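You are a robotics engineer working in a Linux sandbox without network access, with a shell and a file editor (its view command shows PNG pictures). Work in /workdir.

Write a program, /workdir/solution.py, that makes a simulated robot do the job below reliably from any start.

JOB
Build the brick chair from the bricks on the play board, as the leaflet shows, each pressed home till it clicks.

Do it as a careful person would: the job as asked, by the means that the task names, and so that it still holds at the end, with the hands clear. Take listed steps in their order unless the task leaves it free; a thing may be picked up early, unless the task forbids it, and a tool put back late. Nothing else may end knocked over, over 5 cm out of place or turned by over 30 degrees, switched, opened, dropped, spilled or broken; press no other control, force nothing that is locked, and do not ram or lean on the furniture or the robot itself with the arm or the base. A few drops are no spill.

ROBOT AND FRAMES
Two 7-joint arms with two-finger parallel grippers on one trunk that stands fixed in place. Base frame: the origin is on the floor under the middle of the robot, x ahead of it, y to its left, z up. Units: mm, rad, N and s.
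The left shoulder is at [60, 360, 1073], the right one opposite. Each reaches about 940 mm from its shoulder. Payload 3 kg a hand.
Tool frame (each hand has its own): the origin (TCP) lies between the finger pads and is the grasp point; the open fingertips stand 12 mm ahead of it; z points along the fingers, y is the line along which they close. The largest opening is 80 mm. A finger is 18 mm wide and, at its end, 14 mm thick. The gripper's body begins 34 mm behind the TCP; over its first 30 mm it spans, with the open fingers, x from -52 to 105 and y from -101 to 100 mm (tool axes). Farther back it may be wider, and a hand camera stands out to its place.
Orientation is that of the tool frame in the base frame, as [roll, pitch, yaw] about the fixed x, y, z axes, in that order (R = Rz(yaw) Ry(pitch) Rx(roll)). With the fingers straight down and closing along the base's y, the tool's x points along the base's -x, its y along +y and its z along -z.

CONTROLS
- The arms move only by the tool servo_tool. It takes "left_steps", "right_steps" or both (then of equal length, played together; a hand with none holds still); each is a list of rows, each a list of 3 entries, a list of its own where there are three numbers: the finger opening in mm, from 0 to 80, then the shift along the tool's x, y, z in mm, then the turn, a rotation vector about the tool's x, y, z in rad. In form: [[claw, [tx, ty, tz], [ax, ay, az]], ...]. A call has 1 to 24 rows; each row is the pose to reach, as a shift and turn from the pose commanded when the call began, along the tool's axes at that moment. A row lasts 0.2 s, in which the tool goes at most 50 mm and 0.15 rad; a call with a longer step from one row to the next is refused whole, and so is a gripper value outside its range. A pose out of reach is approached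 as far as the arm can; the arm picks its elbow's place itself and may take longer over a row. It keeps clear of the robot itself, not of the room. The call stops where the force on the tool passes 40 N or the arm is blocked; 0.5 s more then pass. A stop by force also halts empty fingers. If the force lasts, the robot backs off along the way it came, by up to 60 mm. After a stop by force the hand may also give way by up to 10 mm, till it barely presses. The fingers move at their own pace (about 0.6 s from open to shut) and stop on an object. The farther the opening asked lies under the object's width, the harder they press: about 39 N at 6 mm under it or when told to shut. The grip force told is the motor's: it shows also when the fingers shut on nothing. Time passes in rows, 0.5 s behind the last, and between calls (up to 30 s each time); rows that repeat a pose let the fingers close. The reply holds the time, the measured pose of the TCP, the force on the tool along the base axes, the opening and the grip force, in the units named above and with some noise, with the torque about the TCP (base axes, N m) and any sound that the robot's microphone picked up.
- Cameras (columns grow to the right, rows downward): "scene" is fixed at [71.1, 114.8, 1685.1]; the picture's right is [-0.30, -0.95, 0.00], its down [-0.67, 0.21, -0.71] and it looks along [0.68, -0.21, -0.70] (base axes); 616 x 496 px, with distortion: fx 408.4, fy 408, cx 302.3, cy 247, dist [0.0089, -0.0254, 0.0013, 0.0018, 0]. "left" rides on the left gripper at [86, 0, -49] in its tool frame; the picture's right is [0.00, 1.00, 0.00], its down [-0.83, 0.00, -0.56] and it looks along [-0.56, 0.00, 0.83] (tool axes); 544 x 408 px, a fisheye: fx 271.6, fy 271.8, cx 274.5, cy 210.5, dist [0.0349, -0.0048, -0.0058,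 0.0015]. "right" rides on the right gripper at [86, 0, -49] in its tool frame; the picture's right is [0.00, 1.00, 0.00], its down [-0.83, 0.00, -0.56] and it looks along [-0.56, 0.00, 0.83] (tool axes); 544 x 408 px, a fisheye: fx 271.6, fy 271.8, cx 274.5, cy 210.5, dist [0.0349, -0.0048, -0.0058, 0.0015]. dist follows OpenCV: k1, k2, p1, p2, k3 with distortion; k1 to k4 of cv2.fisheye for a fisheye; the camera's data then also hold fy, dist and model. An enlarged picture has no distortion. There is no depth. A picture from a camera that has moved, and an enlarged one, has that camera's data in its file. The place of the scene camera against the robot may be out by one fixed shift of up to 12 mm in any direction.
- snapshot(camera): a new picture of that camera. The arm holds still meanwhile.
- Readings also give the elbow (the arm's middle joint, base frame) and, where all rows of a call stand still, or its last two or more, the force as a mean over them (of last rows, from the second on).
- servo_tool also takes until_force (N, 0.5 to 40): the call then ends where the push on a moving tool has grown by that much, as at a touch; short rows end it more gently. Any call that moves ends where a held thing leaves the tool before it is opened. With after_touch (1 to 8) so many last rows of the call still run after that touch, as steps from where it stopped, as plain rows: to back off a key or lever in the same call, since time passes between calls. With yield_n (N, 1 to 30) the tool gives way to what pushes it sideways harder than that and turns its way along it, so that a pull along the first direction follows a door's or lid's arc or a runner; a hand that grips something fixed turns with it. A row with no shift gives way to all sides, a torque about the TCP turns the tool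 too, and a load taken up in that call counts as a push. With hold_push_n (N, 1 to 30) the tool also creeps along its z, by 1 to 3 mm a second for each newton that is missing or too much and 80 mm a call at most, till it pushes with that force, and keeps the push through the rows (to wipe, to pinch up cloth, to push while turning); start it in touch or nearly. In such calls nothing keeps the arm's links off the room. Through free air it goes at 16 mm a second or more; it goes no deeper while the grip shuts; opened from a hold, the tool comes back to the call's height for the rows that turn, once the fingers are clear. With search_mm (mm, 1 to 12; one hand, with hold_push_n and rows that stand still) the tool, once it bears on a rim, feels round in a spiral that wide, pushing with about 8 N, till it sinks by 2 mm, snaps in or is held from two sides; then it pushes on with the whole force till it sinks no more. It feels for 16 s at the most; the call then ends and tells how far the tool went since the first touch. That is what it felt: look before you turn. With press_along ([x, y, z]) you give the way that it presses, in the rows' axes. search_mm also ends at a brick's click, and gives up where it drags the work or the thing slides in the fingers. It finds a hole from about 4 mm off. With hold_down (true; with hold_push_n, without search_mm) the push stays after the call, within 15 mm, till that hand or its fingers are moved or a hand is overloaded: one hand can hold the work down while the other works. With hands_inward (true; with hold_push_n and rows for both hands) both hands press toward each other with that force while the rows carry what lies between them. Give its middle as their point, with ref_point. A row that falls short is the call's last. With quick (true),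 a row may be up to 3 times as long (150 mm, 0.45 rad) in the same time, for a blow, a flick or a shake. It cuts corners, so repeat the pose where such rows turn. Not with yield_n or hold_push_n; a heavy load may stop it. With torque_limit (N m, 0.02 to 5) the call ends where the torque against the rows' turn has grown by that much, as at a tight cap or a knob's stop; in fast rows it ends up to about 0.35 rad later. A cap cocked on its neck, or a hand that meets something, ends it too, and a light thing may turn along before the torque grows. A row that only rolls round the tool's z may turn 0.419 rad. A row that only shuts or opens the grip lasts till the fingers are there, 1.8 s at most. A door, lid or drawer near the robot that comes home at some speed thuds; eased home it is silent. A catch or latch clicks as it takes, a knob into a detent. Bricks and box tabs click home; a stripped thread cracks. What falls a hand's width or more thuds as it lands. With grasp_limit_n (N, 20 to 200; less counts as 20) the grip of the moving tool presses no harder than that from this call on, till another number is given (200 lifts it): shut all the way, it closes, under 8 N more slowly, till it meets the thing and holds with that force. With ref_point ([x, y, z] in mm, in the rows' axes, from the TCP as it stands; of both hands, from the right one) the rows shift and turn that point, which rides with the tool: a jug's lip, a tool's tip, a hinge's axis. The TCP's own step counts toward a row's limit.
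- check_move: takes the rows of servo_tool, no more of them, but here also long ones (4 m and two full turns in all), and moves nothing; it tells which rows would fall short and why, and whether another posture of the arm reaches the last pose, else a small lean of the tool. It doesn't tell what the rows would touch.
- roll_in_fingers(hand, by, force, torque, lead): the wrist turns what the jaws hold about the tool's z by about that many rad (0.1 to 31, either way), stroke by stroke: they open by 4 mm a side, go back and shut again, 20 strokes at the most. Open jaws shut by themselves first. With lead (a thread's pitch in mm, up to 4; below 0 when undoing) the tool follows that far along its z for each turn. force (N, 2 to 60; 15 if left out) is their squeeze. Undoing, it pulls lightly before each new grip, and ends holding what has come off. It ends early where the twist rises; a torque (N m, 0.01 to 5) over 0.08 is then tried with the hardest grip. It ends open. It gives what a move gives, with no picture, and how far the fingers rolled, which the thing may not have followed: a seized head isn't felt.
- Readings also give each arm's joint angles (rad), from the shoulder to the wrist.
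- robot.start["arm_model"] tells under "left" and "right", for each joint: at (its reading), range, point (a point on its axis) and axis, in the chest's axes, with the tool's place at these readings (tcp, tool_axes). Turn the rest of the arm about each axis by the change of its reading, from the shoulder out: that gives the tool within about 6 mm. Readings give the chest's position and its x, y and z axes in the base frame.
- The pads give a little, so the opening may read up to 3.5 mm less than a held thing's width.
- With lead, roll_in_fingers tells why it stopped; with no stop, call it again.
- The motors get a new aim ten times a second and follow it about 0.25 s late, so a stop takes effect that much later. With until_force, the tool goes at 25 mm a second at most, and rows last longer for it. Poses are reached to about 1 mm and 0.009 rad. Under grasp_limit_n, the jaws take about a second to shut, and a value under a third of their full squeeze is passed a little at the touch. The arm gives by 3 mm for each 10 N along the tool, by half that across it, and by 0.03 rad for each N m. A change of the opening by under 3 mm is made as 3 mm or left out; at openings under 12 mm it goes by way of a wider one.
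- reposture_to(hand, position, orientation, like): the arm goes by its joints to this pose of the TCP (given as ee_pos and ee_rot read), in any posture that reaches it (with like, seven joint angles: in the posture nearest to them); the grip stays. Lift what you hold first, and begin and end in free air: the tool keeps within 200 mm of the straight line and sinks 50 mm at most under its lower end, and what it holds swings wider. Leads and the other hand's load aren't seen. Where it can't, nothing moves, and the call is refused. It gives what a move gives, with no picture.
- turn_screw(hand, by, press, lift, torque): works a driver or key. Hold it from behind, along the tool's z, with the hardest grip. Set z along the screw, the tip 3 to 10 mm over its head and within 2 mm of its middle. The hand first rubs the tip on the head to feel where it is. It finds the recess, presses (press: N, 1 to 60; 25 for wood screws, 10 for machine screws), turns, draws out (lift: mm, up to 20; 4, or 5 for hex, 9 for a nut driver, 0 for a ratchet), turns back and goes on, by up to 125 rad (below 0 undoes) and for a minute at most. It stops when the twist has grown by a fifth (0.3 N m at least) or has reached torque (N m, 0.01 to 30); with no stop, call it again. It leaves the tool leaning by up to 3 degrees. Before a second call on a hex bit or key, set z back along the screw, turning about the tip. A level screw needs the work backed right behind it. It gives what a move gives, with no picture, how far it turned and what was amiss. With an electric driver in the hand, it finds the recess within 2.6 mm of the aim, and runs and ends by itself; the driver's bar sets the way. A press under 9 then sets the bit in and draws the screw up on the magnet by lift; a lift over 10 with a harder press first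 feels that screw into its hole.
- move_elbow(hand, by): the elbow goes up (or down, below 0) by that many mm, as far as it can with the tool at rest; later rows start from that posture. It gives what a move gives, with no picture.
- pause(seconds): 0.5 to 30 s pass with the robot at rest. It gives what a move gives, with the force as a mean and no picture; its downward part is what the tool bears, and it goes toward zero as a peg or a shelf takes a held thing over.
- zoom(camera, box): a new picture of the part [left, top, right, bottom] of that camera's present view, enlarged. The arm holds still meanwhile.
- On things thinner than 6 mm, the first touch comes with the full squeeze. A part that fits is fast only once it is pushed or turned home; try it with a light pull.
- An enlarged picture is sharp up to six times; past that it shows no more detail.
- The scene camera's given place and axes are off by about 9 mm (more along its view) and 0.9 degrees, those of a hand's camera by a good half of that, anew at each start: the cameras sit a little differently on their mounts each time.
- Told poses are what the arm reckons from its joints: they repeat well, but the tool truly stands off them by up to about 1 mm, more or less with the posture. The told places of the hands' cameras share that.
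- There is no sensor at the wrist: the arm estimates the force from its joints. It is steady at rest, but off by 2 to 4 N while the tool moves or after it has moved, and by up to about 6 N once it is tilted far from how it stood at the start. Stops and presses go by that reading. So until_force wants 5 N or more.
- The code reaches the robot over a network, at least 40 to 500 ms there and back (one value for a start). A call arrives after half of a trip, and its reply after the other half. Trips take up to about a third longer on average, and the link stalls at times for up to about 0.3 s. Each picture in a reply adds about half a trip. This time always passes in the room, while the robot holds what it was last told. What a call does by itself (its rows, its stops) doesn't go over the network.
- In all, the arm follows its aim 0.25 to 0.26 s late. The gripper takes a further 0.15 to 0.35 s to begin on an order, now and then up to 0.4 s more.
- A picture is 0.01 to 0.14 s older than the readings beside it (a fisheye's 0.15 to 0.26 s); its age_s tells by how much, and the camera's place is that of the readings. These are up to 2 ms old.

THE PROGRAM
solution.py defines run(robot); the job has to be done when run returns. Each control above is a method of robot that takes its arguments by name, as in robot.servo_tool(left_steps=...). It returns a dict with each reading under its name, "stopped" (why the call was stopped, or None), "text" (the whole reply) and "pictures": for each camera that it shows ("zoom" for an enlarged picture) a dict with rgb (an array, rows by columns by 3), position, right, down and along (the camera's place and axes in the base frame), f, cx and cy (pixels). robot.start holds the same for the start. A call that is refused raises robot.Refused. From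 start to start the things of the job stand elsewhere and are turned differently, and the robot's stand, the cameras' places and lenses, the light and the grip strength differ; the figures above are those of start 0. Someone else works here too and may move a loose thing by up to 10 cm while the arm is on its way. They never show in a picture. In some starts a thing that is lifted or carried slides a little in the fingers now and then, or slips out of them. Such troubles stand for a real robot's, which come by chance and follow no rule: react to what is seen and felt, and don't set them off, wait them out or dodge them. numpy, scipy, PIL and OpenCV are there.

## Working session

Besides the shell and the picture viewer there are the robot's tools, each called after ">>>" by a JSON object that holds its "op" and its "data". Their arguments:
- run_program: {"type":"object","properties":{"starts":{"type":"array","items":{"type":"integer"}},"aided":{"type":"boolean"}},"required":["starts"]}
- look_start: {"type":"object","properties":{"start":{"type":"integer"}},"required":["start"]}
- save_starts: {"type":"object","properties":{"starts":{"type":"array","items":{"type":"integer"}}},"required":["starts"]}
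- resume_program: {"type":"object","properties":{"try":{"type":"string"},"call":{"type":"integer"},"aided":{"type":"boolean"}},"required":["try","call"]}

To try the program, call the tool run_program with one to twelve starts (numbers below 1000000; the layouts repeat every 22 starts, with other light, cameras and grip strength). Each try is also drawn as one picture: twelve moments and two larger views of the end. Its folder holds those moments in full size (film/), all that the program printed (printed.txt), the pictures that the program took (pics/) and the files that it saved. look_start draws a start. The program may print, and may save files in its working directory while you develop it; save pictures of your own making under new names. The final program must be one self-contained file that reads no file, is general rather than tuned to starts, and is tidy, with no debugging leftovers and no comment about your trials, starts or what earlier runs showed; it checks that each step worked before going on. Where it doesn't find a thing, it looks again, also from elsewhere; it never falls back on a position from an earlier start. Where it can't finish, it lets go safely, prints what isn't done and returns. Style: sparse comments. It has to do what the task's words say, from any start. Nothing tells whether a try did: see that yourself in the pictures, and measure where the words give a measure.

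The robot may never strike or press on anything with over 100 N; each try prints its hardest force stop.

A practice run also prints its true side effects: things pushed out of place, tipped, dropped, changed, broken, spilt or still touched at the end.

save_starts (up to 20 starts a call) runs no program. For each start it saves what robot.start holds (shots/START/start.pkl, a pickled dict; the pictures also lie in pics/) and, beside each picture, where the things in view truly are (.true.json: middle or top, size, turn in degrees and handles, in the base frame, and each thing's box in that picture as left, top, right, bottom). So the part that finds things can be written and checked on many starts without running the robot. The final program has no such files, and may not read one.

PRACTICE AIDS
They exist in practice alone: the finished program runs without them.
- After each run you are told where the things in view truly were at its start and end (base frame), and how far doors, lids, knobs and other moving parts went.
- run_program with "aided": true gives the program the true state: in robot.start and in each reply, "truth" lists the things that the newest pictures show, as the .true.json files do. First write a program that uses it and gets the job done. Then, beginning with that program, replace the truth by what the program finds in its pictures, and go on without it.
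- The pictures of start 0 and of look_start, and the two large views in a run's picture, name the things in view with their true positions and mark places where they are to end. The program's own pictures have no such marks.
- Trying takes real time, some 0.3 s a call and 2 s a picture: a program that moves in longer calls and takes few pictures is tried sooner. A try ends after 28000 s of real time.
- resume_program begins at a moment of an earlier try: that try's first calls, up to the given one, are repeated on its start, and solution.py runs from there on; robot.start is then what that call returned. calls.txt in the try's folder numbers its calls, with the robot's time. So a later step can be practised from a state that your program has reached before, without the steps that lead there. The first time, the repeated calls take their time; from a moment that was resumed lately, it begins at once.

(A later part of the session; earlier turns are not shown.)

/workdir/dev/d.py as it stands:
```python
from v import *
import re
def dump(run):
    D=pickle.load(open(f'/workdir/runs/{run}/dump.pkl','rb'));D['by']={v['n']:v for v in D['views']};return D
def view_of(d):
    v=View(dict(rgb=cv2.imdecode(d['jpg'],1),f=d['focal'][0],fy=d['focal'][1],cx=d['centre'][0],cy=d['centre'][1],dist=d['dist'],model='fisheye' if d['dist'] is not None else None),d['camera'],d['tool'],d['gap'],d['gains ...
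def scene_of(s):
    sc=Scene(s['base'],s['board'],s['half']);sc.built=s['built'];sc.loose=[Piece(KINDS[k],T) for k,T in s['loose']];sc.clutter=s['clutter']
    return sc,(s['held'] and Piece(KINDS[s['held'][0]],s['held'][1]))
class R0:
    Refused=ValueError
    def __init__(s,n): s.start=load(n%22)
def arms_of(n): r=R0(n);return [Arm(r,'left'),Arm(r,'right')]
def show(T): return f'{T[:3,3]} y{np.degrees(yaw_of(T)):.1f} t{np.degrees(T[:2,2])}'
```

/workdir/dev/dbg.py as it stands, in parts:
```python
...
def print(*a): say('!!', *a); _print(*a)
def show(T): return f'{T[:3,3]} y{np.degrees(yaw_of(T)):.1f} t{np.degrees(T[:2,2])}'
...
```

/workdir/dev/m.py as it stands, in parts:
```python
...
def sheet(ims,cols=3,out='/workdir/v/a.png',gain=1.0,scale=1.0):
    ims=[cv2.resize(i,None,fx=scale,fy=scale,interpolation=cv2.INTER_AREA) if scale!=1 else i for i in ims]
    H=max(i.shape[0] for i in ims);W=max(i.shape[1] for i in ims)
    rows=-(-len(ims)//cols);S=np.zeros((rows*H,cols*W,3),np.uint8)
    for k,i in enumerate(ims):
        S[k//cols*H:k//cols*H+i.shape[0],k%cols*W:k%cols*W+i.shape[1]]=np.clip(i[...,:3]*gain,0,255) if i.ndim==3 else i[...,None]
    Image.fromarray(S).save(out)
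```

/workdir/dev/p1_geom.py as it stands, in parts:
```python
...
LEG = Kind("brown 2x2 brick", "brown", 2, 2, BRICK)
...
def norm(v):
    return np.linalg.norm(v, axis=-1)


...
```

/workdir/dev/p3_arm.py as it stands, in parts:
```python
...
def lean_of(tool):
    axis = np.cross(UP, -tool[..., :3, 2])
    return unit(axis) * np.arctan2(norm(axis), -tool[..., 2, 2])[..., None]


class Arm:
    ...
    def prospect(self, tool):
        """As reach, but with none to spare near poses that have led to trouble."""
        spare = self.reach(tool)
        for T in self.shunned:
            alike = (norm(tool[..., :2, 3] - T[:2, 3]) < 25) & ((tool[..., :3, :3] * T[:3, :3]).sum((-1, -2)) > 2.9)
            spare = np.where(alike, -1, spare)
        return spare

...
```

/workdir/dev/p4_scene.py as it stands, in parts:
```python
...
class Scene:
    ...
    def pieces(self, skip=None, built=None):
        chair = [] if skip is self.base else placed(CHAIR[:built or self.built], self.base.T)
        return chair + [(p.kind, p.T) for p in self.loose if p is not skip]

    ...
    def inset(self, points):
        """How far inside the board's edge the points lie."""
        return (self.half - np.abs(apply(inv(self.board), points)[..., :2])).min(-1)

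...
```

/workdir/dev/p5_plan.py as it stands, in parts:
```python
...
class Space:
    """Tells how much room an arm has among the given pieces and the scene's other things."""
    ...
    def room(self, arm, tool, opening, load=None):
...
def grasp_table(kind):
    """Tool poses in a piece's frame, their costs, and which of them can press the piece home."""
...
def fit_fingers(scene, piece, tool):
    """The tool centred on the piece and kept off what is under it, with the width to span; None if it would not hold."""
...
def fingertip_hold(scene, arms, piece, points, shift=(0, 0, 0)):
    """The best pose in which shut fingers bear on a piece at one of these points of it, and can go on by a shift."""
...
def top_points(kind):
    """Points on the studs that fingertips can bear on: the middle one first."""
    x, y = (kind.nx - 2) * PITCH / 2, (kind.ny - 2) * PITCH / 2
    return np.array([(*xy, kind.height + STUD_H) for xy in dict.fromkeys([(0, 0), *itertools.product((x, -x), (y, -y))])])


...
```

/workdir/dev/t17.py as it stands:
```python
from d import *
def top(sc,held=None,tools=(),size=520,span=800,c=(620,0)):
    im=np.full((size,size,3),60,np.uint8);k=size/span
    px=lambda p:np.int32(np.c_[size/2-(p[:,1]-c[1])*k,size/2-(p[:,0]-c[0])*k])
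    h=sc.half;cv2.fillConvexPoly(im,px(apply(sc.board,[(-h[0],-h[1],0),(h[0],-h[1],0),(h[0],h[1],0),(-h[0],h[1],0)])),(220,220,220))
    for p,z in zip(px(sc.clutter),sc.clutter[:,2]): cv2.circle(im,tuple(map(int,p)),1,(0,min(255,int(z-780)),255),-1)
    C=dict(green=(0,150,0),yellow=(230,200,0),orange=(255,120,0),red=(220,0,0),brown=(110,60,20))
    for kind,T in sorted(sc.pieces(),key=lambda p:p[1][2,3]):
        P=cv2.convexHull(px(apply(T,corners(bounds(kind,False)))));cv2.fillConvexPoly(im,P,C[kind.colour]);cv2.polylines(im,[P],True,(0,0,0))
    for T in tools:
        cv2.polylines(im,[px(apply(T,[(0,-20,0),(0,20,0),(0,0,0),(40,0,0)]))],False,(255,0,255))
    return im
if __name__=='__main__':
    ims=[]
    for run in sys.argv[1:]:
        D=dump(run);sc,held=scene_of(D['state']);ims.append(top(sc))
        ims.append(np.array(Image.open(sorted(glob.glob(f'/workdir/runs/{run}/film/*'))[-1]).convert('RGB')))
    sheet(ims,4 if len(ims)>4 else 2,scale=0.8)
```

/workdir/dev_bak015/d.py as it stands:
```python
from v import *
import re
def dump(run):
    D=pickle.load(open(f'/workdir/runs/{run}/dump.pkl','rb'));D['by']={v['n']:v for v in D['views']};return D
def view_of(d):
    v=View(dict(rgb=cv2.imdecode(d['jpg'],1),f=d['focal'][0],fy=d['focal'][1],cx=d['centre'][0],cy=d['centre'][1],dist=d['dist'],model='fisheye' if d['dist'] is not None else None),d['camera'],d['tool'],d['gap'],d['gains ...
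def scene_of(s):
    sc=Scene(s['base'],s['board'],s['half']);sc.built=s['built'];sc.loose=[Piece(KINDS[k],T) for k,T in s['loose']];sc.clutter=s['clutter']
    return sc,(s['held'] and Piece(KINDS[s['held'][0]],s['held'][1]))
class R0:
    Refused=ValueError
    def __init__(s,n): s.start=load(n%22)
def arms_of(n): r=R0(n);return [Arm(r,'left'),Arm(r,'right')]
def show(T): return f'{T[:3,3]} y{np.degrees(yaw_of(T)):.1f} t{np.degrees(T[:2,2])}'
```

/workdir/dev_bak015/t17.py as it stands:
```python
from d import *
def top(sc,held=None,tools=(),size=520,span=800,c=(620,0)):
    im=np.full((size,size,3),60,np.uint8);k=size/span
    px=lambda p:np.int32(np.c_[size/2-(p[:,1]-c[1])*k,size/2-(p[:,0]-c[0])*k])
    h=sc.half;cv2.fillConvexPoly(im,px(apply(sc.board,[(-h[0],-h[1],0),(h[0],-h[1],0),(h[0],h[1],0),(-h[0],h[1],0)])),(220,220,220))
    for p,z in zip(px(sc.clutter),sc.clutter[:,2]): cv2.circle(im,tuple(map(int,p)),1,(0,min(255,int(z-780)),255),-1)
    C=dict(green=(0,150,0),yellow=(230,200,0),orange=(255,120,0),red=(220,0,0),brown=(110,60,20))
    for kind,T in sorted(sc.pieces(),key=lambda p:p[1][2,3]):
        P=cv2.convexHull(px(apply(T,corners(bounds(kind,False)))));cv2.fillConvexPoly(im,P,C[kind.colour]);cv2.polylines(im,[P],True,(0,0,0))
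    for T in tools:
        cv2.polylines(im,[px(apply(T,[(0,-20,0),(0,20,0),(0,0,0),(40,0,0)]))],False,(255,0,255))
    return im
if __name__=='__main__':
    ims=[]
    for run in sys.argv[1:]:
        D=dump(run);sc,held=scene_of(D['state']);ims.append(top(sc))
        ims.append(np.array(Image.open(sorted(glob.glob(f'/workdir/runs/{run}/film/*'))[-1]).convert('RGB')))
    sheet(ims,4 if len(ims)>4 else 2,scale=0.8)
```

>>> {"op": "run_program", "data": {"starts": [7,16,48,3,5,8,12,14,15,17,19,20], "aided": true}}

```text
start 7: the program ran to its end; ended at 1233 s after 961 calls; force stops 0; side effects: none; picture: runs/016_start7/film.png
truly, at the start (base frame, mm): green base plate middle [631.0, -83.0, 794.0], turned -43.0 degrees; brown two-by-two brick middle [575.0, -14.0, 801.0], turned -45.0 degrees; brown two-by-two brick middle [717.0, -241.0, 801.0], turned 58.0 degrees; brown two-by-two brick middle [562.0, 191.0, 801.0], turned 47.0 degrees; brown two-by-two brick middle [770.0, 169.0, 796.0], turned 49.0 degrees; yellow two-by-eight brick middle [841.0, -97.0, 801.0], turned 136.0 degrees; yellow two-by-eight brick middle [715.0, 35.0, 801.0], turned -104.0 degrees; red two-by-six building plate middle [671.0, 166.0, 794.0], turned -161.0 degrees; red two-by-six building plate middle [868.0, 2.0, 794.0], turned -95.0 degrees; yellow two-by-two brick middle [715.0, -134.0, 801.0], turned -130.0 degrees; yellow two-by-two brick middle [412.0, 26.0, 801.0], turned 29.0 degrees; orange two-by-six building plate middle [497.0, -68.0, 793.0], turned 137.0 degrees; yellow two-by-two brick middle [813.0, -195.0, 801.0], turned -27.0 degrees; yellow two-by-two brick middle [655.0, -187.0, 801.0], turned -71.0 degrees; orange two-by-six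 brick middle [544.0, 71.0, 801.0], turned -12.0 degrees; tennis ball middle [706.0, 362.0, 813.0], turned -57.0 degrees
truly, at the end (base frame, mm): green base plate middle [647.0, -82.0, 794.0], turned -42.0 degrees; brown two-by-two brick middle [591.0, -96.0, 807.0], turned -42.0 degrees; brown two-by-two brick middle [639.0, -139.0, 807.0], turned 48.0 degrees; brown two-by-two brick middle [703.0, -68.0, 807.0], turned 48.0 degrees; brown two-by-two brick middle [656.0, -25.0, 807.0], turned -42.0 degrees; yellow two-by-eight brick middle [624.0, -61.0, 826.0], turned 48.0 degrees; yellow two-by-eight brick middle [671.0, -104.0, 826.0], turned -132.0 degrees; red two-by-six building plate middle [647.0, -82.0, 839.0], turned 138.0 degrees; red two-by-six building plate middle [680.0, -47.0, 839.0], turned -42.0 degrees; yellow two-by-two brick middle [591.0, -96.0, 871.0], turned 138.0 degrees; yellow two-by-two brick middle [591.0, -96.0, 846.0], turned -42.0 degrees; orange two-by-six building plate middle [615.0, -118.0, 858.0], turned 138.0 degrees; yellow two-by-two brick middle [639.0, -139.0, 846.0], turned -42.0 degrees; yellow two-by-two brick middle [639.0, -139.0, 871.0], turned -42.0 degrees; orange two-by-six brick middle [615.0, -118.0, 890.0], turned -42.0 degrees; charging stand middle [495.0, 566.0, 826.0], turned -45.0 degrees
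truly, parts that move: storage box left latch turns from 0 (shut) to 120 (open) degrees: -0 at the start, -0 to -0 on the way, -0 at the end
Trying again: the orange 2x6 plate lies less handy than it seemed
Trying again: the red 2x6 plate lies less handy than it seemed
Trying again: the yellow 2x2 brick lies less handy than it seemed
The chair is built.

start 16: the program ran to its end; ended at 886 s after 641 calls; force stops 0; side effects: none; picture: runs/016_start16/film.png
truly, at the start (base frame, mm): green base plate middle [655.0, -21.0, 794.0], turned -44.0 degrees; brown two-by-two brick middle [742.0, 250.0, 801.0], turned 113.0 degrees; brown two-by-two brick middle [813.0, -174.0, 801.0], turned -91.0 degrees; brown two-by-two brick middle [648.0, 93.0, 801.0], turned -86.0 degrees; brown two-by-two brick middle [748.0, -231.0, 798.0], turned 15.0 degrees; yellow two-by-eight brick middle [865.0, -40.0, 801.0], turned 134.0 degrees; yellow two-by-eight brick middle [712.0, 105.0, 801.0], turned 134.0 degrees; red two-by-six building plate middle [652.0, 231.0, 794.0], turned 111.0 degrees; red two-by-six building plate middle [817.0, 179.0, 794.0], turned 174.0 degrees; yellow two-by-two brick middle [889.0, -154.0, 798.0], turned -16.0 degrees; yellow two-by-two brick middle [448.0, 149.0, 797.0], turned -2.0 degrees; orange two-by-six building plate middle [468.0, 66.0, 794.0], turned 16.0 degrees; yellow two-by-two brick middle [640.0, 342.0, 797.0], turned 46.0 degrees; yellow two-by-two brick middle [831.0, -111.0, 801.0], turned 27.0 degrees; orange two-by-six brick middle [532.0, 119.0, 801.0], turned -45.0 degrees; tennis ball middle [717.0, 380.0, 813.0], turned -25.0 degrees
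truly, at the end (base frame, mm): green base plate middle [665.0, -24.0, 794.0], turned -46.0 degrees; brown two-by-two brick middle [678.0, 32.0, 807.0], turned 134.0 degrees; brown two-by-two brick middle [609.0, -34.0, 807.0], turned -136.0 degrees; brown two-by-two brick middle [653.0, -80.0, 807.0], turned -46.0 degrees; brown two-by-two brick middle [722.0, -14.0, 807.0], turned 44.0 degrees; yellow two-by-eight brick middle [688.0, -47.0, 826.0], turned 44.0 degrees; yellow two-by-eight brick middle [643.0, -1.0, 826.0], turned 44.0 degrees; red two-by-six building plate middle [665.0, -24.0, 839.0], turned 134.0 degrees; red two-by-six building plate middle [700.0, 9.0, 839.0], turned 134.0 degrees; yellow two-by-two brick middle [653.0, -80.0, 846.0], turned -46.0 degrees; yellow two-by-two brick middle [653.0, -80.0, 871.0], turned 44.0 degrees; orange two-by-six building plate middle [631.0, -57.0, 858.0], turned 134.0 degrees; yellow two-by-two brick middle [609.0, -34.0, 871.0], turned -46.0 degrees; yellow two-by-two brick middle [609.0, -34.0, 846.0], turned 44.0 degrees; orange two-by-six brick middle [631.0, -57.0, 890.0], turned -46.0 degrees; charging stand middle [530.0, 601.0, 826.0], turned -45.0 degrees
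truly, parts that move: storage box left latch turns from 0 (shut) to 120 (open) degrees: -0 at the start, -0 to -0 on the way, -0 at the end
Trying again: the yellow 2x2 brick is no longer between the fingers
The chair is built.

start 48: the program ran to its end; ended at 797 s after 542 calls; force stops 1, the hardest at 40 N; side effects: none; picture: runs/016_start48/film.png
truly, at the start (base frame, mm): green base plate middle [578.0, -27.0, 794.0], turned -46.0 degrees; brown two-by-two brick middle [503.0, 42.0, 801.0], turned -131.0 degrees; brown two-by-two brick middle [473.0, -15.0, 801.0], turned -150.0 degrees; brown two-by-two brick middle [650.0, 185.0, 801.0], turned 64.0 degrees; brown two-by-two brick middle [722.0, 155.0, 801.0], turned 41.0 degrees; yellow two-by-eight brick middle [820.0, -101.0, 801.0], turned 156.0 degrees; yellow two-by-eight brick middle [638.0, 97.0, 801.0], turned 132.0 degrees; red two-by-six building plate middle [530.0, 252.0, 794.0], turned 27.0 degrees; red two-by-six building plate middle [612.0, 239.0, 794.0], turned -137.0 degrees; yellow two-by-two brick middle [773.0, -156.0, 801.0], turned 16.0 degrees; yellow two-by-two brick middle [562.0, 162.0, 801.0], turned 73.0 degrees; orange two-by-six building plate middle [376.0, 107.0, 794.0], turned -72.0 degrees; yellow two-by-two brick middle [735.0, -45.0, 801.0], turned -168.0 degrees; yellow two-by-two brick middle [827.0, 30.0, 801.0], turned -141.0 degrees; orange two-by-six brick middle [459.0, 117.0, 801.0], turned -47.0 degrees; play board middle [645.0, 40.0, 784.0], turned -46.0 degrees
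truly, at the end (base frame, mm): green base plate middle [585.0, -31.0, 794.0], turned -46.0 degrees; brown two-by-two brick middle [528.0, -42.0, 807.0], turned -136.0 degrees; brown two-by-two brick middle [573.0, -88.0, 807.0], turned -136.0 degrees; brown two-by-two brick middle [642.0, -21.0, 807.0], turned 44.0 degrees; brown two-by-two brick middle [597.0, 25.0, 807.0], turned 44.0 degrees; yellow two-by-eight brick middle [563.0, -8.0, 826.0], turned -136.0 degrees; yellow two-by-eight brick middle [607.0, -54.0, 826.0], turned 44.0 degrees; red two-by-six building plate middle [585.0, -31.0, 839.0], turned 134.0 degrees; red two-by-six building plate middle [620.0, 2.0, 839.0], turned 134.0 degrees; yellow two-by-two brick middle [528.0, -42.0, 845.0], turned 44.0 degrees; yellow two-by-two brick middle [573.0, -88.0, 846.0], turned 44.0 degrees; orange two-by-six building plate middle [551.0, -65.0, 858.0], turned -46.0 degrees; yellow two-by-two brick middle [573.0, -88.0, 871.0], turned 44.0 degrees; yellow two-by-two brick middle [528.0, -42.0, 871.0], turned -136.0 degrees; orange two-by-six brick middle [551.0, -65.0, 890.0], turned -46.0 degrees; charging stand middle [459.0, 601.0, 826.0], turned -45.0 degrees
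truly, parts that move: storage box left latch turns from 0 (shut) to 120 (open) degrees: -0 at the start, -0 to -0 on the way, -0 at the end
Trying again: the red 2x6 plate is not where it was seen
The chair is built.

start 3: the program ran to its end; ended at 904 s after 601 calls; force stops 0; side effects: none; picture: runs/016_start3/film.png
truly, at the start (base frame, mm): green base plate middle [632.0, -197.0, 794.0], turned -56.0 degrees; brown two-by-two brick middle [424.0, -68.0, 801.0], turned 51.0 degrees; brown two-by-two brick middle [774.0, -221.0, 801.0], turned -92.0 degrees; brown two-by-two brick middle [445.0, -3.0, 797.0], turned -61.0 degrees; brown two-by-two brick middle [730.0, -344.0, 801.0], turned 143.0 degrees; yellow two-by-eight brick middle [880.0, -289.0, 801.0], turned 125.0 degrees; yellow two-by-eight brick middle [789.0, 68.0, 798.0], turned -69.0 degrees; red two-by-six building plate middle [721.0, -70.0, 794.0], turned -111.0 degrees; red two-by-six building plate middle [896.0, -120.0, 794.0], turned -77.0 degrees; yellow two-by-two brick middle [725.0, -254.0, 801.0], turned -154.0 degrees; yellow two-by-two brick middle [578.0, -82.0, 801.0], turned -66.0 degrees; orange two-by-six building plate middle [522.0, -129.0, 794.0], turned -39.0 degrees; yellow two-by-two brick middle [786.0, -145.0, 801.0], turned -1.0 degrees; yellow two-by-two brick middle [783.0, -361.0, 801.0], turned -139.0 degrees; orange two-by-six brick middle [632.0, 3.0, 801.0], turned -17.0 degrees; tennis ball middle [709.0, 235.0, 813.0], turned -57.0 degrees
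truly, at the end (base frame, mm): green base plate middle [650.0, -184.0, 794.0], turned -56.0 degrees; brown two-by-two brick middle [593.0, -184.0, 807.0], turned 34.0 degrees; brown two-by-two brick middle [629.0, -237.0, 807.0], turned -146.0 degrees; brown two-by-two brick middle [672.0, -130.0, 807.0], turned -146.0 degrees; brown two-by-two brick middle [708.0, -183.0, 807.0], turned -146.0 degrees; yellow two-by-eight brick middle [632.0, -157.0, 826.0], turned 34.0 degrees; yellow two-by-eight brick middle [668.0, -210.0, 826.0], turned -146.0 degrees; red two-by-six building plate middle [650.0, -184.0, 839.0], turned -56.0 degrees; red two-by-six building plate middle [690.0, -157.0, 839.0], turned -56.0 degrees; yellow two-by-two brick middle [629.0, -237.0, 846.0], turned 124.0 degrees; yellow two-by-two brick middle [593.0, -184.0, 871.0], turned -56.0 degrees; orange two-by-six building plate middle [611.0, -211.0, 858.0], turned 124.0 degrees; yellow two-by-two brick middle [629.0, -237.0, 871.0], turned -146.0 degrees; yellow two-by-two brick middle [593.0, -184.0, 846.0], turned -146.0 degrees; orange two-by-six brick middle [611.0, -211.0, 890.0], turned -56.0 degrees; charging stand middle [530.0, 460.0, 826.0], turned -45.0 degrees
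truly, parts that move: storage box left latch turns from 0 (shut) to 120 (open) degrees: -0 at the start, -0 to -0 on the way, -0 at the end
The chair is built.

start 5: the program ran to its end; ended at 790 s after 584 calls; force stops 0; side effects: none; picture: runs/016_start5/film.png
truly, at the start (base frame, mm): green base plate middle [662.0, -172.0, 794.0], turned -51.0 degrees; brown two-by-two brick middle [729.0, -283.0, 801.0], turned 24.0 degrees; brown two-by-two brick middle [840.0, -286.0, 801.0], turned -115.0 degrees; brown two-by-two brick middle [446.0, -80.0, 797.0], turned 7.0 degrees; brown two-by-two brick middle [780.0, 52.0, 801.0], turned 59.0 degrees; yellow two-by-eight brick middle [921.0, -237.0, 801.0], turned -43.0 degrees; yellow two-by-eight brick middle [714.0, -35.0, 801.0], turned 134.0 degrees; red two-by-six building plate middle [799.0, -5.0, 794.0], turned -133.0 degrees; red two-by-six building plate middle [614.0, 175.0, 791.0], turned -144.0 degrees; yellow two-by-two brick middle [829.0, -168.0, 801.0], turned 69.0 degrees; yellow two-by-two brick middle [687.0, 161.0, 801.0], turned 140.0 degrees; orange two-by-six building plate middle [533.0, 81.0, 793.0], turned 68.0 degrees; yellow two-by-two brick middle [699.0, -334.0, 796.0], turned 154.0 degrees; yellow two-by-two brick middle [794.0, -219.0, 801.0], turned -7.0 degrees; orange two-by-six brick middle [611.0, -58.0, 801.0], turned -120.0 degrees; tennis ball middle [746.0, 236.0, 813.0], turned -25.0 degrees
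truly, at the end (base frame, mm): green base plate middle [674.0, -166.0, 794.0], turned -52.0 degrees; brown two-by-two brick middle [656.0, -220.0, 807.0], turned 38.0 degrees; brown two-by-two brick middle [617.0, -170.0, 807.0], turned -142.0 degrees; brown two-by-two brick middle [732.0, -161.0, 807.0], turned -142.0 degrees; brown two-by-two brick middle [692.0, -111.0, 807.0], turned 38.0 degrees; yellow two-by-eight brick middle [694.0, -191.0, 826.0], turned -142.0 degrees; yellow two-by-eight brick middle [654.0, -140.0, 826.0], turned 38.0 degrees; red two-by-six building plate middle [712.0, -136.0, 839.0], turned -52.0 degrees; red two-by-six building plate middle [674.0, -166.0, 839.0], turned -52.0 degrees; yellow two-by-two brick middle [656.0, -220.0, 871.0], turned -52.0 degrees; yellow two-by-two brick middle [617.0, -170.0, 871.0], turned 128.0 degrees; orange two-by-six building plate middle [636.0, -195.0, 858.0], turned 128.0 degrees; yellow two-by-two brick middle [656.0, -220.0, 846.0], turned 128.0 degrees; yellow two-by-two brick middle [617.0, -170.0, 845.0], turned 38.0 degrees; orange two-by-six brick middle [636.0, -195.0, 890.0], turned -52.0 degrees; charging stand middle [530.0, 460.0, 826.0], turned -45.0 degrees
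truly, parts that move: storage box left latch turns from 0 (shut) to 120 (open) degrees: -0 at the start, -0 to -0 on the way, -0 at the end
The chair is built.

start 8: the program ran to its end; ended at 719 s after 587 calls; force stops 0; side effects: none; picture: runs/016_start8/film.png
truly, at the start (base frame, mm): green base plate middle [617.0, -128.0, 794.0], turned -48.0 degrees; brown two-by-two brick middle [530.0, 55.0, 801.0], turned -151.0 degrees; brown two-by-two brick middle [697.0, -197.0, 801.0], turned 134.0 degrees; brown two-by-two brick middle [519.0, -106.0, 801.0], turned 155.0 degrees; brown two-by-two brick middle [605.0, -1.0, 801.0], turned 111.0 degrees; yellow two-by-eight brick middle [841.0, -205.0, 801.0], turned 152.0 degrees; yellow two-by-eight brick middle [741.0, -14.0, 801.0], turned 5.0 degrees; red two-by-six building plate middle [616.0, 214.0, 794.0], turned -15.0 degrees; red two-by-six building plate middle [672.0, 94.0, 794.0], turned 133.0 degrees; yellow two-by-two brick middle [781.0, -291.0, 801.0], turned 145.0 degrees; yellow two-by-two brick middle [643.0, -232.0, 801.0], turned -31.0 degrees; orange two-by-six building plate middle [491.0, -14.0, 794.0], turned 96.0 degrees; yellow two-by-two brick middle [696.0, -315.0, 801.0], turned 91.0 degrees; yellow two-by-two brick middle [752.0, -224.0, 801.0], turned 75.0 degrees; orange two-by-six brick middle [375.0, 2.0, 797.0], turned 47.0 degrees; play board middle [687.0, -63.0, 784.0], turned -48.0 degrees
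truly, at the end (base frame, mm): green base plate middle [626.0, -126.0, 794.0], turned -50.0 degrees; brown two-by-two brick middle [642.0, -70.0, 807.0], turned -140.0 degrees; brown two-by-two brick middle [568.0, -131.0, 807.0], turned -140.0 degrees; brown two-by-two brick middle [683.0, -120.0, 807.0], turned 40.0 degrees; brown two-by-two brick middle [609.0, -181.0, 807.0], turned 40.0 degrees; yellow two-by-eight brick middle [605.0, -101.0, 826.0], turned -140.0 degrees; yellow two-by-eight brick middle [646.0, -150.0, 826.0], turned 40.0 degrees; red two-by-six building plate middle [663.0, -95.0, 839.0], turned -50.0 degrees; red two-by-six building plate middle [626.0, -126.0, 839.0], turned 130.0 degrees; yellow two-by-two brick middle [609.0, -181.0, 871.0], turned 130.0 degrees; yellow two-by-two brick middle [609.0, -181.0, 846.0], turned -50.0 degrees; orange two-by-six building plate middle [589.0, -156.0, 858.0], turned 130.0 degrees; yellow two-by-two brick middle [568.0, -131.0, 846.0], turned 130.0 degrees; yellow two-by-two brick middle [568.0, -131.0, 871.0], turned -51.0 degrees; orange two-by-six brick middle [589.0, -156.0, 890.0], turned 129.0 degrees; charging stand middle [495.0, 495.0, 826.0], turned -45.0 degrees
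truly, parts that move: storage box left latch turns from 0 (shut) to 120 (open) degrees: -0 at the start, -0 to -0 on the way, -0 at the end
The chair is built.

start 12: the program ran to its end; ended at 458 s after 361 calls; force stops 0; side effects: none; picture: runs/016_start12/film.png
truly, at the start (base frame, mm): green base plate middle [611.0, -65.0, 794.0], turned -153.0 degrees; brown two-by-two brick middle [548.0, 216.0, 801.0], turned -143.0 degrees; brown two-by-two brick middle [565.0, 78.0, 801.0], turned 7.0 degrees; brown two-by-two brick middle [553.0, 304.0, 796.0], turned 123.0 degrees; brown two-by-two brick middle [887.0, 84.0, 801.0], turned -28.0 degrees; yellow two-by-eight brick middle [838.0, -22.0, 801.0], turned 134.0 degrees; yellow two-by-eight brick middle [690.0, 41.0, 801.0], turned -48.0 degrees; red two-by-six building plate middle [616.0, 239.0, 794.0], turned -66.0 degrees; red two-by-six building plate middle [669.0, 310.0, 794.0], turned -33.0 degrees; yellow two-by-two brick middle [842.0, -128.0, 801.0], turned 65.0 degrees; yellow two-by-two brick middle [438.0, 87.0, 801.0], turned -87.0 degrees; orange two-by-six building plate middle [766.0, 199.0, 794.0], turned -134.0 degrees; yellow two-by-two brick middle [645.0, 147.0, 801.0], turned -125.0 degrees; yellow two-by-two brick middle [748.0, -56.0, 801.0], turned -104.0 degrees; orange two-by-six brick middle [506.0, 138.0, 801.0], turned -46.0 degrees; tennis ball middle [709.0, 384.0, 813.0], turned -39.0 degrees
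truly, at the end (base frame, mm): green base plate middle [641.0, 8.0, 794.0], turned -155.0 degrees; brown two-by-two brick middle [633.0, -49.0, 807.0], turned -154.0 degrees; brown two-by-two brick middle [691.0, -21.0, 807.0], turned 25.0 degrees; brown two-by-two brick middle [650.0, 65.0, 807.0], turned 25.0 degrees; brown two-by-two brick middle [887.0, 84.0, 801.0], turned -28.0 degrees; yellow two-by-eight brick middle [839.0, -22.0, 801.0], turned 134.0 degrees; yellow two-by-eight brick middle [743.0, 49.0, 801.0], turned -90.0 degrees; red two-by-six building plate middle [617.0, 239.0, 794.0], turned -66.0 degrees; red two-by-six building plate middle [669.0, 311.0, 794.0], turned -33.0 degrees; yellow two-by-two brick middle [842.0, -128.0, 801.0], turned 65.0 degrees; yellow two-by-two brick middle [438.0, 87.0, 801.0], turned -87.0 degrees; orange two-by-six building plate middle [766.0, 200.0, 794.0], turned -134.0 degrees; yellow two-by-two brick middle [645.0, 148.0, 801.0], turned -125.0 degrees; yellow two-by-two brick middle [748.0, -56.0, 801.0], turned -104.0 degrees; orange two-by-six brick middle [506.0, 138.0, 801.0], turned -46.0 degrees; charging stand middle [495.0, 637.0, 826.0], turned -45.0 degrees
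Trying again: the brown 2x2 brick cannot be moved
Trying again: the brown 2x2 brick cannot be moved
Trying again: the brown 2x2 brick cannot be moved
Trying again: the brown 2x2 brick cannot be moved
Trying again: the brown 2x2 brick cannot be moved
Trying again: the brown 2x2 brick cannot be moved
Trying again: the brown 2x2 brick cannot be moved
Trying again: the brown 2x2 brick cannot be moved
Trying again: the brown 2x2 brick cannot be moved
Trying again: the brown 2x2 brick cannot be moved
Trying again: the brown 2x2 brick cannot be moved
Not done, as the brown 2x2 brick cannot be moved. Still to go on: brown 2x2 brick, yellow 2x8 brick, yellow 2x8 brick, red 2x6 plate, red 2x6 plate, yellow 2x2 brick, yellow 2x2 brick, orange 2x6 plate, yellow 2x2 brick, yellow 2x2 brick, orange 2x6 brick

start 14: the program ran to its end; ended at 1024 s after 697 calls; force stops 0; side effects: none; picture: runs/016_start14/film.png
truly, at the start (base frame, mm): green base plate middle [671.0, -42.0, 794.0], turned -44.0 degrees; brown two-by-two brick middle [606.0, 121.0, 801.0], turned 139.0 degrees; brown two-by-two brick middle [732.0, -199.0, 801.0], turned 131.0 degrees; brown two-by-two brick middle [612.0, 267.0, 800.0], turned 6.0 degrees; brown two-by-two brick middle [729.0, 112.0, 801.0], turned 41.0 degrees; yellow two-by-eight brick middle [864.0, -183.0, 801.0], turned 40.0 degrees; yellow two-by-eight brick middle [628.0, 46.0, 801.0], turned 33.0 degrees; red two-by-six building plate middle [628.0, 178.0, 794.0], turned 137.0 degrees; red two-by-six building plate middle [696.0, 204.0, 794.0], turned -19.0 degrees; yellow two-by-two brick middle [520.0, 127.0, 801.0], turned 156.0 degrees; yellow two-by-two brick middle [560.0, 83.0, 801.0], turned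 -173.0 degrees; orange two-by-six building plate middle [467.0, 39.0, 793.0], turned -76.0 degrees; yellow two-by-two brick middle [785.0, 249.0, 792.0], turned 164.0 degrees; yellow two-by-two brick middle [814.0, 45.0, 801.0], turned 90.0 degrees; orange two-by-six brick middle [821.0, 140.0, 801.0], turned 38.0 degrees; tennis ball middle [747.0, 367.0, 813.0], turned -55.0 degrees
truly, at the end (base frame, mm): green base plate middle [679.0, -42.0, 794.0], turned -43.0 degrees; brown two-by-two brick middle [623.0, -55.0, 807.0], turned 137.0 degrees; brown two-by-two brick middle [670.0, -99.0, 807.0], turned 137.0 degrees; brown two-by-two brick middle [689.0, 15.0, 807.0], turned 47.0 degrees; brown two-by-two brick middle [735.0, -29.0, 807.0], turned 47.0 degrees; yellow two-by-eight brick middle [656.0, -20.0, 826.0], turned 47.0 degrees; yellow two-by-eight brick middle [703.0, -64.0, 826.0], turned 47.0 degrees; red two-by-six building plate middle [712.0, -7.0, 839.0], turned 137.0 degrees; red two-by-six building plate middle [679.0, -42.0, 839.0], turned -43.0 degrees; yellow two-by-two brick middle [670.0, -99.0, 871.0], turned 137.0 degrees; yellow two-by-two brick middle [623.0, -55.0, 845.0], turned 137.0 degrees; orange two-by-six building plate middle [647.0, -77.0, 858.0], turned -43.0 degrees; yellow two-by-two brick middle [670.0, -99.0, 846.0], turned 47.0 degrees; yellow two-by-two brick middle [623.0, -55.0, 871.0], turned -133.0 degrees; orange two-by-six brick middle [647.0, -77.0, 891.0], turned -43.0 degrees; charging stand middle [530.0, 601.0, 826.0], turned -45.0 degrees
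truly, parts that move: scale tare button slides from 0 (shut) to 2 (open) mm: -0 at the start, -0 to -0 on the way, -0 at the end; storage box left latch turns from 0 (shut) to 120 (open) degrees: -0 at the start, -0 to -0 on the way, -0 at the end
Trying again: the brown 2x2 brick is not where it was seen
Trying again: the fingers did not get round the yellow 2x2 brick
Trying again: the yellow 2x2 brick is no longer between the fingers
Trying again: the yellow 2x2 brick is no longer between the fingers
The chair is built.

start 15: the program ran to its end; ended at 1401 s after 844 calls; force stops 0; side effects: none; picture: runs/016_start15/film.png
truly, at the start (base frame, mm): green base plate middle [641.0, 77.0, 794.0], turned -92.0 degrees; brown two-by-two brick middle [636.0, 352.0, 801.0], turned 131.0 degrees; brown two-by-two brick middle [816.0, 215.0, 801.0], turned 74.0 degrees; brown two-by-two brick middle [522.0, 286.0, 797.0], turned -135.0 degrees; brown two-by-two brick middle [815.0, -41.0, 801.0], turned 25.0 degrees; yellow two-by-eight brick middle [864.0, 22.0, 801.0], turned 133.0 degrees; yellow two-by-eight brick middle [713.0, 170.0, 801.0], turned 133.0 degrees; red two-by-six building plate middle [466.0, 147.0, 794.0], turned -73.0 degrees; red two-by-six building plate middle [775.0, 314.0, 791.0], turned 136.0 degrees; yellow two-by-two brick middle [697.0, -122.0, 797.0], turned 104.0 degrees; yellow two-by-two brick middle [628.0, 253.0, 801.0], turned -25.0 degrees; orange two-by-six building plate middle [687.0, -48.0, 794.0], turned -136.0 degrees; yellow two-by-two brick middle [884.0, 87.0, 801.0], turned -118.0 degrees; yellow two-by-two brick middle [757.0, -92.0, 801.0], turned -144.0 degrees; orange two-by-six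 brick middle [533.0, 187.0, 801.0], turned -46.0 degrees; play board middle [721.0, 113.0, 784.0], turned -45.0 degrees
truly, at the end (base frame, mm): green base plate middle [647.0, 65.0, 794.0], turned -90.0 degrees; brown two-by-two brick middle [695.0, 33.0, 807.0], turned 90.0 degrees; brown two-by-two brick middle [695.0, 97.0, 807.0], turned 0.0 degrees; brown two-by-two brick middle [599.0, 97.0, 807.0], turned 180.0 degrees; brown two-by-two brick middle [599.0, 33.0, 807.0], turned 90.0 degrees; yellow two-by-eight brick middle [647.0, 33.0, 826.0], turned 180.0 degrees; yellow two-by-eight brick middle [648.0, 97.0, 826.0], turned 180.0 degrees; red two-by-six building plate middle [599.0, 65.0, 839.0], turned -90.0 degrees; red two-by-six building plate middle [647.0, 65.0, 839.0], turned 90.0 degrees; yellow two-by-two brick middle [696.0, 97.0, 871.0], turned 90.0 degrees; yellow two-by-two brick middle [696.0, 97.0, 846.0], turned 0.0 degrees; orange two-by-six building plate middle [695.0, 65.0, 858.0], turned 90.0 degrees; yellow two-by-two brick middle [695.0, 33.0, 846.0], turned -90.0 degrees; yellow two-by-two brick middle [695.0, 33.0, 871.0], turned -90.0 degrees; orange two-by-six brick middle [696.0, 65.0, 891.0], turned -90.0 degrees
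The chair is built.

start 17: the program ran to its end; ended at 754 s after 604 calls; force stops 0; side effects: none; picture: runs/016_start17/film.png
truly, at the start (base frame, mm): green base plate middle [579.0, -25.0, 794.0], turned -48.0 degrees; brown two-by-two brick middle [599.0, 330.0, 801.0], turned 41.0 degrees; brown two-by-two brick middle [604.0, -121.0, 801.0], turned -22.0 degrees; brown two-by-two brick middle [371.0, 56.0, 792.0], turned 144.0 degrees; brown two-by-two brick middle [658.0, 40.0, 801.0], turned 66.0 degrees; yellow two-by-eight brick middle [787.0, -56.0, 801.0], turned 131.0 degrees; yellow two-by-eight brick middle [751.0, 161.0, 801.0], turned -114.0 degrees; red two-by-six building plate middle [486.0, 227.0, 794.0], turned -71.0 degrees; red two-by-six building plate middle [674.0, 236.0, 794.0], turned -135.0 degrees; yellow two-by-two brick middle [753.0, -106.0, 801.0], turned -154.0 degrees; yellow two-by-two brick middle [563.0, 103.0, 801.0], turned -135.0 degrees; orange two-by-six building plate middle [420.0, 85.0, 794.0], turned -48.0 degrees; yellow two-by-two brick middle [721.0, -195.0, 801.0], turned 136.0 degrees; yellow two-by-two brick middle [786.0, -162.0, 801.0], turned 1.0 degrees; orange two-by-six brick middle [463.0, 122.0, 801.0], turned -49.0 degrees; tennis ball middle [701.0, 371.0, 813.0], turned -53.0 degrees
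truly, at the end (base frame, mm): green base plate middle [594.0, -32.0, 794.0], turned -48.0 degrees; brown two-by-two brick middle [608.0, 24.0, 807.0], turned -48.0 degrees; brown two-by-two brick middle [651.0, -24.0, 807.0], turned -48.0 degrees; brown two-by-two brick middle [536.0, -40.0, 807.0], turned 132.0 degrees; brown two-by-two brick middle [579.0, -88.0, 807.0], turned 42.0 degrees; yellow two-by-eight brick middle [572.0, -8.0, 826.0], turned 42.0 degrees; yellow two-by-eight brick middle [615.0, -56.0, 826.0], turned -138.0 degrees; red two-by-six building plate middle [594.0, -32.0, 839.0], turned -48.0 degrees; red two-by-six building plate middle [629.0, 0.0, 839.0], turned 132.0 degrees; yellow two-by-two brick middle [536.0, -40.0, 846.0], turned 132.0 degrees; yellow two-by-two brick middle [579.0, -88.0, 845.0], turned 132.0 degrees; orange two-by-six building plate middle [558.0, -64.0, 858.0], turned -48.0 degrees; yellow two-by-two brick middle [579.0, -88.0, 871.0], turned 132.0 degrees; yellow two-by-two brick middle [536.0, -40.0, 871.0], turned -48.0 degrees; orange two-by-six brick middle [558.0, -64.0, 890.0], turned -48.0 degrees; charging stand middle [459.0, 601.0, 826.0], turned -45.0 degrees
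truly, parts that move: storage box left latch turns from 0 (shut) to 120 (open) degrees: -0 at the start, -0 to -0 on the way, -0 at the end
Trying again: the yellow 2x2 brick is not where it was seen
The chair is built.

start 19: the program ran to its end; ended at 837 s after 671 calls; force stops 0; side effects: none; picture: runs/016_start19/film.png
truly, at the start (base frame, mm): green base plate middle [907.0, -63.0, 794.0], turned 164.0 degrees; brown two-by-two brick middle [623.0, -54.0, 801.0], turned -148.0 degrees; brown two-by-two brick middle [810.0, 96.0, 801.0], turned 17.0 degrees; brown two-by-two brick middle [627.0, 190.0, 792.0], turned -43.0 degrees; brown two-by-two brick middle [815.0, -234.0, 801.0], turned -108.0 degrees; yellow two-by-eight brick middle [867.0, -323.0, 798.0], turned -152.0 degrees; yellow two-by-eight brick middle [749.0, -7.0, 801.0], turned 133.0 degrees; red two-by-six building plate middle [651.0, 89.0, 794.0], turned 136.0 degrees; red two-by-six building plate middle [742.0, 85.0, 794.0], turned 129.0 degrees; yellow two-by-two brick middle [627.0, 32.0, 801.0], turned -53.0 degrees; yellow two-by-two brick middle [682.0, -76.0, 801.0], turned 149.0 degrees; orange two-by-six building plate middle [528.0, -29.0, 794.0], turned -45.0 degrees; yellow two-by-two brick middle [740.0, 161.0, 801.0], turned -142.0 degrees; yellow two-by-two brick middle [735.0, -245.0, 801.0], turned -34.0 degrees; orange two-by-six brick middle [641.0, -166.0, 801.0], turned 144.0 degrees; charging stand middle [566.0, 495.0, 826.0], turned -45.0 degrees
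truly, at the end (base frame, mm): green base plate middle [759.0, -135.0, 794.0], turned 161.0 degrees; brown two-by-two brick middle [714.0, -171.0, 807.0], turned -109.0 degrees; brown two-by-two brick middle [744.0, -80.0, 807.0], turned 71.0 degrees; brown two-by-two brick middle [805.0, -100.0, 807.0], turned -18.0 degrees; brown two-by-two brick middle [774.0, -191.0, 807.0], turned -109.0 degrees; yellow two-by-eight brick middle [729.0, -125.0, 826.0], turned -109.0 degrees; yellow two-by-eight brick middle [790.0, -146.0, 826.0], turned -109.0 degrees; red two-by-six building plate middle [759.0, -135.0, 839.0], turned -19.0 degrees; red two-by-six building plate middle [775.0, -90.0, 839.0], turned 161.0 degrees; yellow two-by-two brick middle [774.0, -191.0, 846.0], turned -19.0 degrees; yellow two-by-two brick middle [774.0, -191.0, 871.0], turned -109.0 degrees; orange two-by-six building plate middle [744.0, -181.0, 858.0], turned 161.0 degrees; yellow two-by-two brick middle [714.0, -171.0, 871.0], turned 161.0 degrees; yellow two-by-two brick middle [714.0, -171.0, 846.0], turned -19.0 degrees; orange two-by-six brick middle [744.0, -181.0, 890.0], turned 161.0 degrees; charging stand middle [566.0, 495.0, 826.0], turned -45.0 degrees
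truly, parts that move: scale tare button slides from 0 (shut) to 2 (open) mm: -0 at the start, -0 to -0 on the way, -0 at the end
Trying again: the left hand finds no free way
The chair is built.

start 20: the program ran to its end; ended at 748 s after 616 calls; force stops 0; side effects: none; picture: runs/016_start20/film.png
truly, at the start (base frame, mm): green base plate middle [641.0, -151.0, 794.0], turned 54.0 degrees; brown two-by-two brick middle [580.0, 131.0, 801.0], turned 46.0 degrees; brown two-by-two brick middle [531.0, -42.0, 801.0], turned -70.0 degrees; brown two-by-two brick middle [733.0, -57.0, 801.0], turned 52.0 degrees; brown two-by-two brick middle [752.0, -132.0, 801.0], turned -140.0 degrees; yellow two-by-eight brick middle [825.0, -126.0, 801.0], turned 130.0 degrees; yellow two-by-eight brick middle [640.0, 255.0, 801.0], turned -45.0 degrees; red two-by-six building plate middle [767.0, 164.0, 792.0], turned 17.0 degrees; red two-by-six building plate middle [701.0, 101.0, 794.0], turned -37.0 degrees; yellow two-by-two brick middle [808.0, -183.0, 801.0], turned 43.0 degrees; yellow two-by-two brick middle [665.0, 26.0, 801.0], turned -68.0 degrees; orange two-by-six building plate middle [411.0, 37.0, 794.0], turned 135.0 degrees; yellow two-by-two brick middle [762.0, 9.0, 801.0], turned 116.0 degrees; yellow two-by-two brick middle [709.0, -254.0, 801.0], turned 71.0 degrees; orange two-by-six brick middle [474.0, 86.0, 801.0], turned -71.0 degrees; tennis ball middle [691.0, 304.0, 813.0], turned -48.0 degrees
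truly, at the end (base frame, mm): green base plate middle [651.0, -154.0, 794.0], turned 54.0 degrees; brown two-by-two brick middle [593.0, -151.0, 807.0], turned 54.0 degrees; brown two-by-two brick middle [631.0, -100.0, 807.0], turned -126.0 degrees; brown two-by-two brick middle [671.0, -208.0, 807.0], turned 54.0 degrees; brown two-by-two brick middle [708.0, -156.0, 807.0], turned -126.0 degrees; yellow two-by-eight brick middle [670.0, -128.0, 826.0], turned 144.0 degrees; yellow two-by-eight brick middle [632.0, -179.0, 826.0], turned 144.0 degrees; red two-by-six building plate middle [612.0, -125.0, 839.0], turned -126.0 degrees; red two-by-six building plate middle [651.0, -154.0, 839.0], turned -126.0 degrees; yellow two-by-two brick middle [708.0, -156.0, 846.0], turned -36.0 degrees; yellow two-by-two brick middle [671.0, -208.0, 846.0], turned -36.0 degrees; orange two-by-six building plate middle [690.0, -182.0, 858.0], turned 54.0 degrees; yellow two-by-two brick middle [709.0, -156.0, 871.0], turned 144.0 degrees; yellow two-by-two brick middle [671.0, -208.0, 871.0], turned -36.0 degrees; orange two-by-six brick middle [690.0, -182.0, 890.0], turned -126.0 degrees; charging stand middle [495.0, 566.0, 826.0], turned -45.0 degrees
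The chair is built.
```

```bash
cd /workdir/dev; cat > t24.py <<'E'
from t19 import *
from t17 import top
D=dump('016_start12');arms=arms_of(12)
sc,_=scene_of(D['state'])
p=[p for p in sc.loose if p.kind is LEG][0];print(show(p.T),sc.inset(p.T[:3,3]))
space=Space(sc,sc.pieces(p));sp2=Space(sc,[])
import copy as cp
s3=cp.copy(sc);s3.clutter=np.zeros((0,3));sp3=Space(s3,sc.pieces(p))
local,cost,plain=grasp_table(p.kind)
for arm in arms:
    tools=p.T@local;sp=arm.prospect(tools);ok=(sp>5)&(norm(lean_of(tools))<.8);print(arm.side,ok.sum(),sp.max())
    R=[];n0=0
    for k in np.flatnonzero(ok):
        f=fit_fingers(sc,p,tools[k]);
        if f: R.append((space.room(arm,f[0],f[1]+6),sp2.room(arm,f[0],f[1]+6),sp3.room(arm,f[0],f[1]+6),cost[k],f[1],*np.degrees(lean_of(f[0]))[:2],sp[k]))
    R=np.array(R);print(len(R));print(R[np.argsort(-R[:,0])[:6]] if len(R) else '')
print(fingertip_hold(sc,arms,p,top_points(LEG)))
print(fingertip_hold(s3,arms,p,top_points(LEG)))
c=sc.clutter;d=norm((c-p.T[:3,3])[:,:2]);print(c[np.argsort(d)[:12]])
ims=[top(sc,size=600,span=700,c=(760,60)),np.array(Image.open(sorted(glob.glob('/workdir/runs/016_start12/film/*'))[0]).convert('RGB'))]
sheet(ims,2)
E
OMP_NUM_THREADS=1 python3 t24.py; grep '^>' ../runs/016_start12/log.txt | head -40 | cut -c1-200
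```

```text
[888.08  82.59 787.79] y61.8 t[-0.23 -0.1 ] 20.917285262828955
left 66 34.217117645364965
32
[[-23.18 -23.18  -5.33  13.5   31.6  -12.1  -22.95   7.56]
 [-23.18 -23.18   4.37  13.5   31.6  -12.1  -22.95   7.56]
 [-24.09 -24.09   0.26  52.5   39.49  -4.84 -25.54   7.94]
 [-24.09 -24.09  -5.61  52.5   39.49  -4.84 -25.54   7.94]
 [-26.21 -26.21  -8.91  69.    41.08 -12.72 -24.09  10.27]
 [-26.21 -26.21  10.87  69.    41.08 -12.72 -24.09  10.27]]
right 0 -28.84395959350786
0

None
Grasp(cost=np.float64(30.115410438770603), arm=<v.Arm object at 0x7f7cf7978d70>, piece=Piece(kind=Kind(name='brown 2x2 brick', colour='brown', nx=2, ny=2, height=19.2), T=array([[  0.47,  -0.88,  -0.  , 888.08],
       [  0.88,   0.47,  -0.  ,  82.59],
       [  0.  ,  -0.  ,   1.  , 787.79],
       [  0.  ,   0.  ,   0.  ,   1.  ]]), laid=False), tool=array([[ -0.4 ,   0.74,   0.54, 893.78],
       [  0.81,   0.56,  -0.18,  84.97],
       [ -0.43,   0.36,  -0.83, 828.92],
       [  0.  ,   0.  ,   0.  ,   1.  ]]), opening=0, direct=False)
[[ 982.01  214.87  804.33]
 [ 987.95  218.45  823.62]
 [1030.43  175.9   804.33]
 [ 987.58  222.29  819.77]
 [ 972.47  232.66  804.33]
 [ 962.4   238.69  819.77]
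 [ 962.4   238.69  799.77]
 [1031.39  181.2   819.77]
 [ 992.27  222.87  819.84]
 [ 992.27  222.87  799.84]
 [ 967.36  238.45  819.84]
 [ 994.86  224.65  823.62]]
> survey [built None, cpu 0]
> search [built 1, cpu 11]
> slide [built 1, cpu 21] green base plate [611.15 -67.02 790.25] y117.2 t[ 0.25 -0.05] 
> clear_away [built 1, cpu 25] yellow 2x8 brick [690.74  39.51 789.7 ] y132.2 t[-1.54 -1.63]  
> pick [built 1, cpu 26] G(yellow 2x8 brick [690.74  39.51 789.7 ] y132.2 t[-1.54 -1.63] right cost 5 open 46 direct False lean [ 1.63 -1.54] spare 66)  
> lay_down [built 1, cpu 26]
> slide [built 1, cpu 27] green base plate [611.15 -67.02 790.25] y117.2 t[ 0.25 -0.05] 
> pick [built 1, cpu 37] G(brown 2x2 brick [565.9   76.18 788.66] y7.3 t[0.12 0.26] right cost 1 open 46 direct True lean [-0.26  0.12] spare 135) 
> mount [built 1, cpu 38]
> press_home [built 1, cpu 38] [686.82 -22.05 814.32] y-64.9 t[-0.43  0.19]
> lift_off [built 1, cpu 38]
> press_home [built 1, cpu 40] [687.24 -20.16 814.07] y-64.6 t[-0.45  0.47]
> finish_part [built 1, cpu 40] 
> pick [built 2, cpu 42] G(brown 2x2 brick [548.5  214.48 789.33] y37.6 t[ 0.2  -0.16] right cost 10 open 46 direct True lean [6.97 5.44] spare 56) 
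> mount [built 2, cpu 43]
> press_home [built 2, cpu 43] [630.91 -48.46 815.81] y-64.3 t[-3.65  8.17]
> finish_part [built 2, cpu 43] 
> clear_away [built 3, cpu 46] brown 2x2 brick [555.35 299.28 785.91] y32.9 t[-10.45  15.77]
> pick [built 3, cpu 47] G(brown 2x2 brick [555.35 299.28 785.91] y32.9 t[-10.45  15.77] left cost 23 open 50 direct False lean [-20.7   -3.21] spare 242)  
> lay_down [built 3, cpu 47]
> pick [built 3, cpu 52] G(brown 2x2 brick [660.19 -98.9  789.43] y-58.8 t[0.18 0.16] right cost 14 open 46 direct True lean [-0.16  0.18] spare 149) 
> mount [built 3, cpu 52]
> press_home [built 3, cpu 53] [647.58  68.1  814.48] y-64.6 t[-0.12  0.26]
> finish_part [built 3, cpu 53] 
> clear_away [built 4, cpu 57] brown 2x2 brick [888.08  82.59 787.79] y61.8 t[-0.23 -0.1 ]
> slide [built 4, cpu 57] brown 2x2 brick [888.08  82.59 787.79] y61.8 t[-0.23 -0.1 ]  
> search [built 4, cpu 57]
> clear_away [built 4, cpu 61] brown 2x2 brick [888.08  82.59 787.79] y61.8 t[-0.23 -0.1 ]
> slide [built 4, cpu 61] brown 2x2 brick [888.08  82.59 787.79] y61.8 t[-0.23 -0.1 ]  
> search [built 4, cpu 61]
> clear_away [built 4, cpu 64] brown 2x2 brick [888.08  82.59 787.79] y61.8 t[-0.23 -0.1 ]
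> slide [built 4, cpu 64] brown 2x2 brick [888.08  82.59 787.79] y61.8 t[-0.23 -0.1 ]  
> search [built 4, cpu 64]
> clear_away [built 4, cpu 67] brown 2x2 brick [888.08  82.59 787.79] y61.8 t[-0.23 -0.1 ]
> slide [built 4, cpu 67] brown 2x2 brick [888.08  82.59 787.79] y61.8 t[-0.23 -0.1 ]  
> search [built 4, cpu 67]
> clear_away [built 4, cpu 70] brown 2x2 brick [888.08  82.59 787.79] y61.8 t[-0.23 -0.1 ]
> slide [built 4, cpu 71] brown 2x2 brick [888.08  82.59 787.79] y61.8 t[-0.23 -0.1 ]  
> search [built 4, cpu 71]
> clear_away [built 4, cpu 74] brown 2x2 brick [888.08  82.59 787.79] y61.8 t[-0.23 -0.1 ]
```

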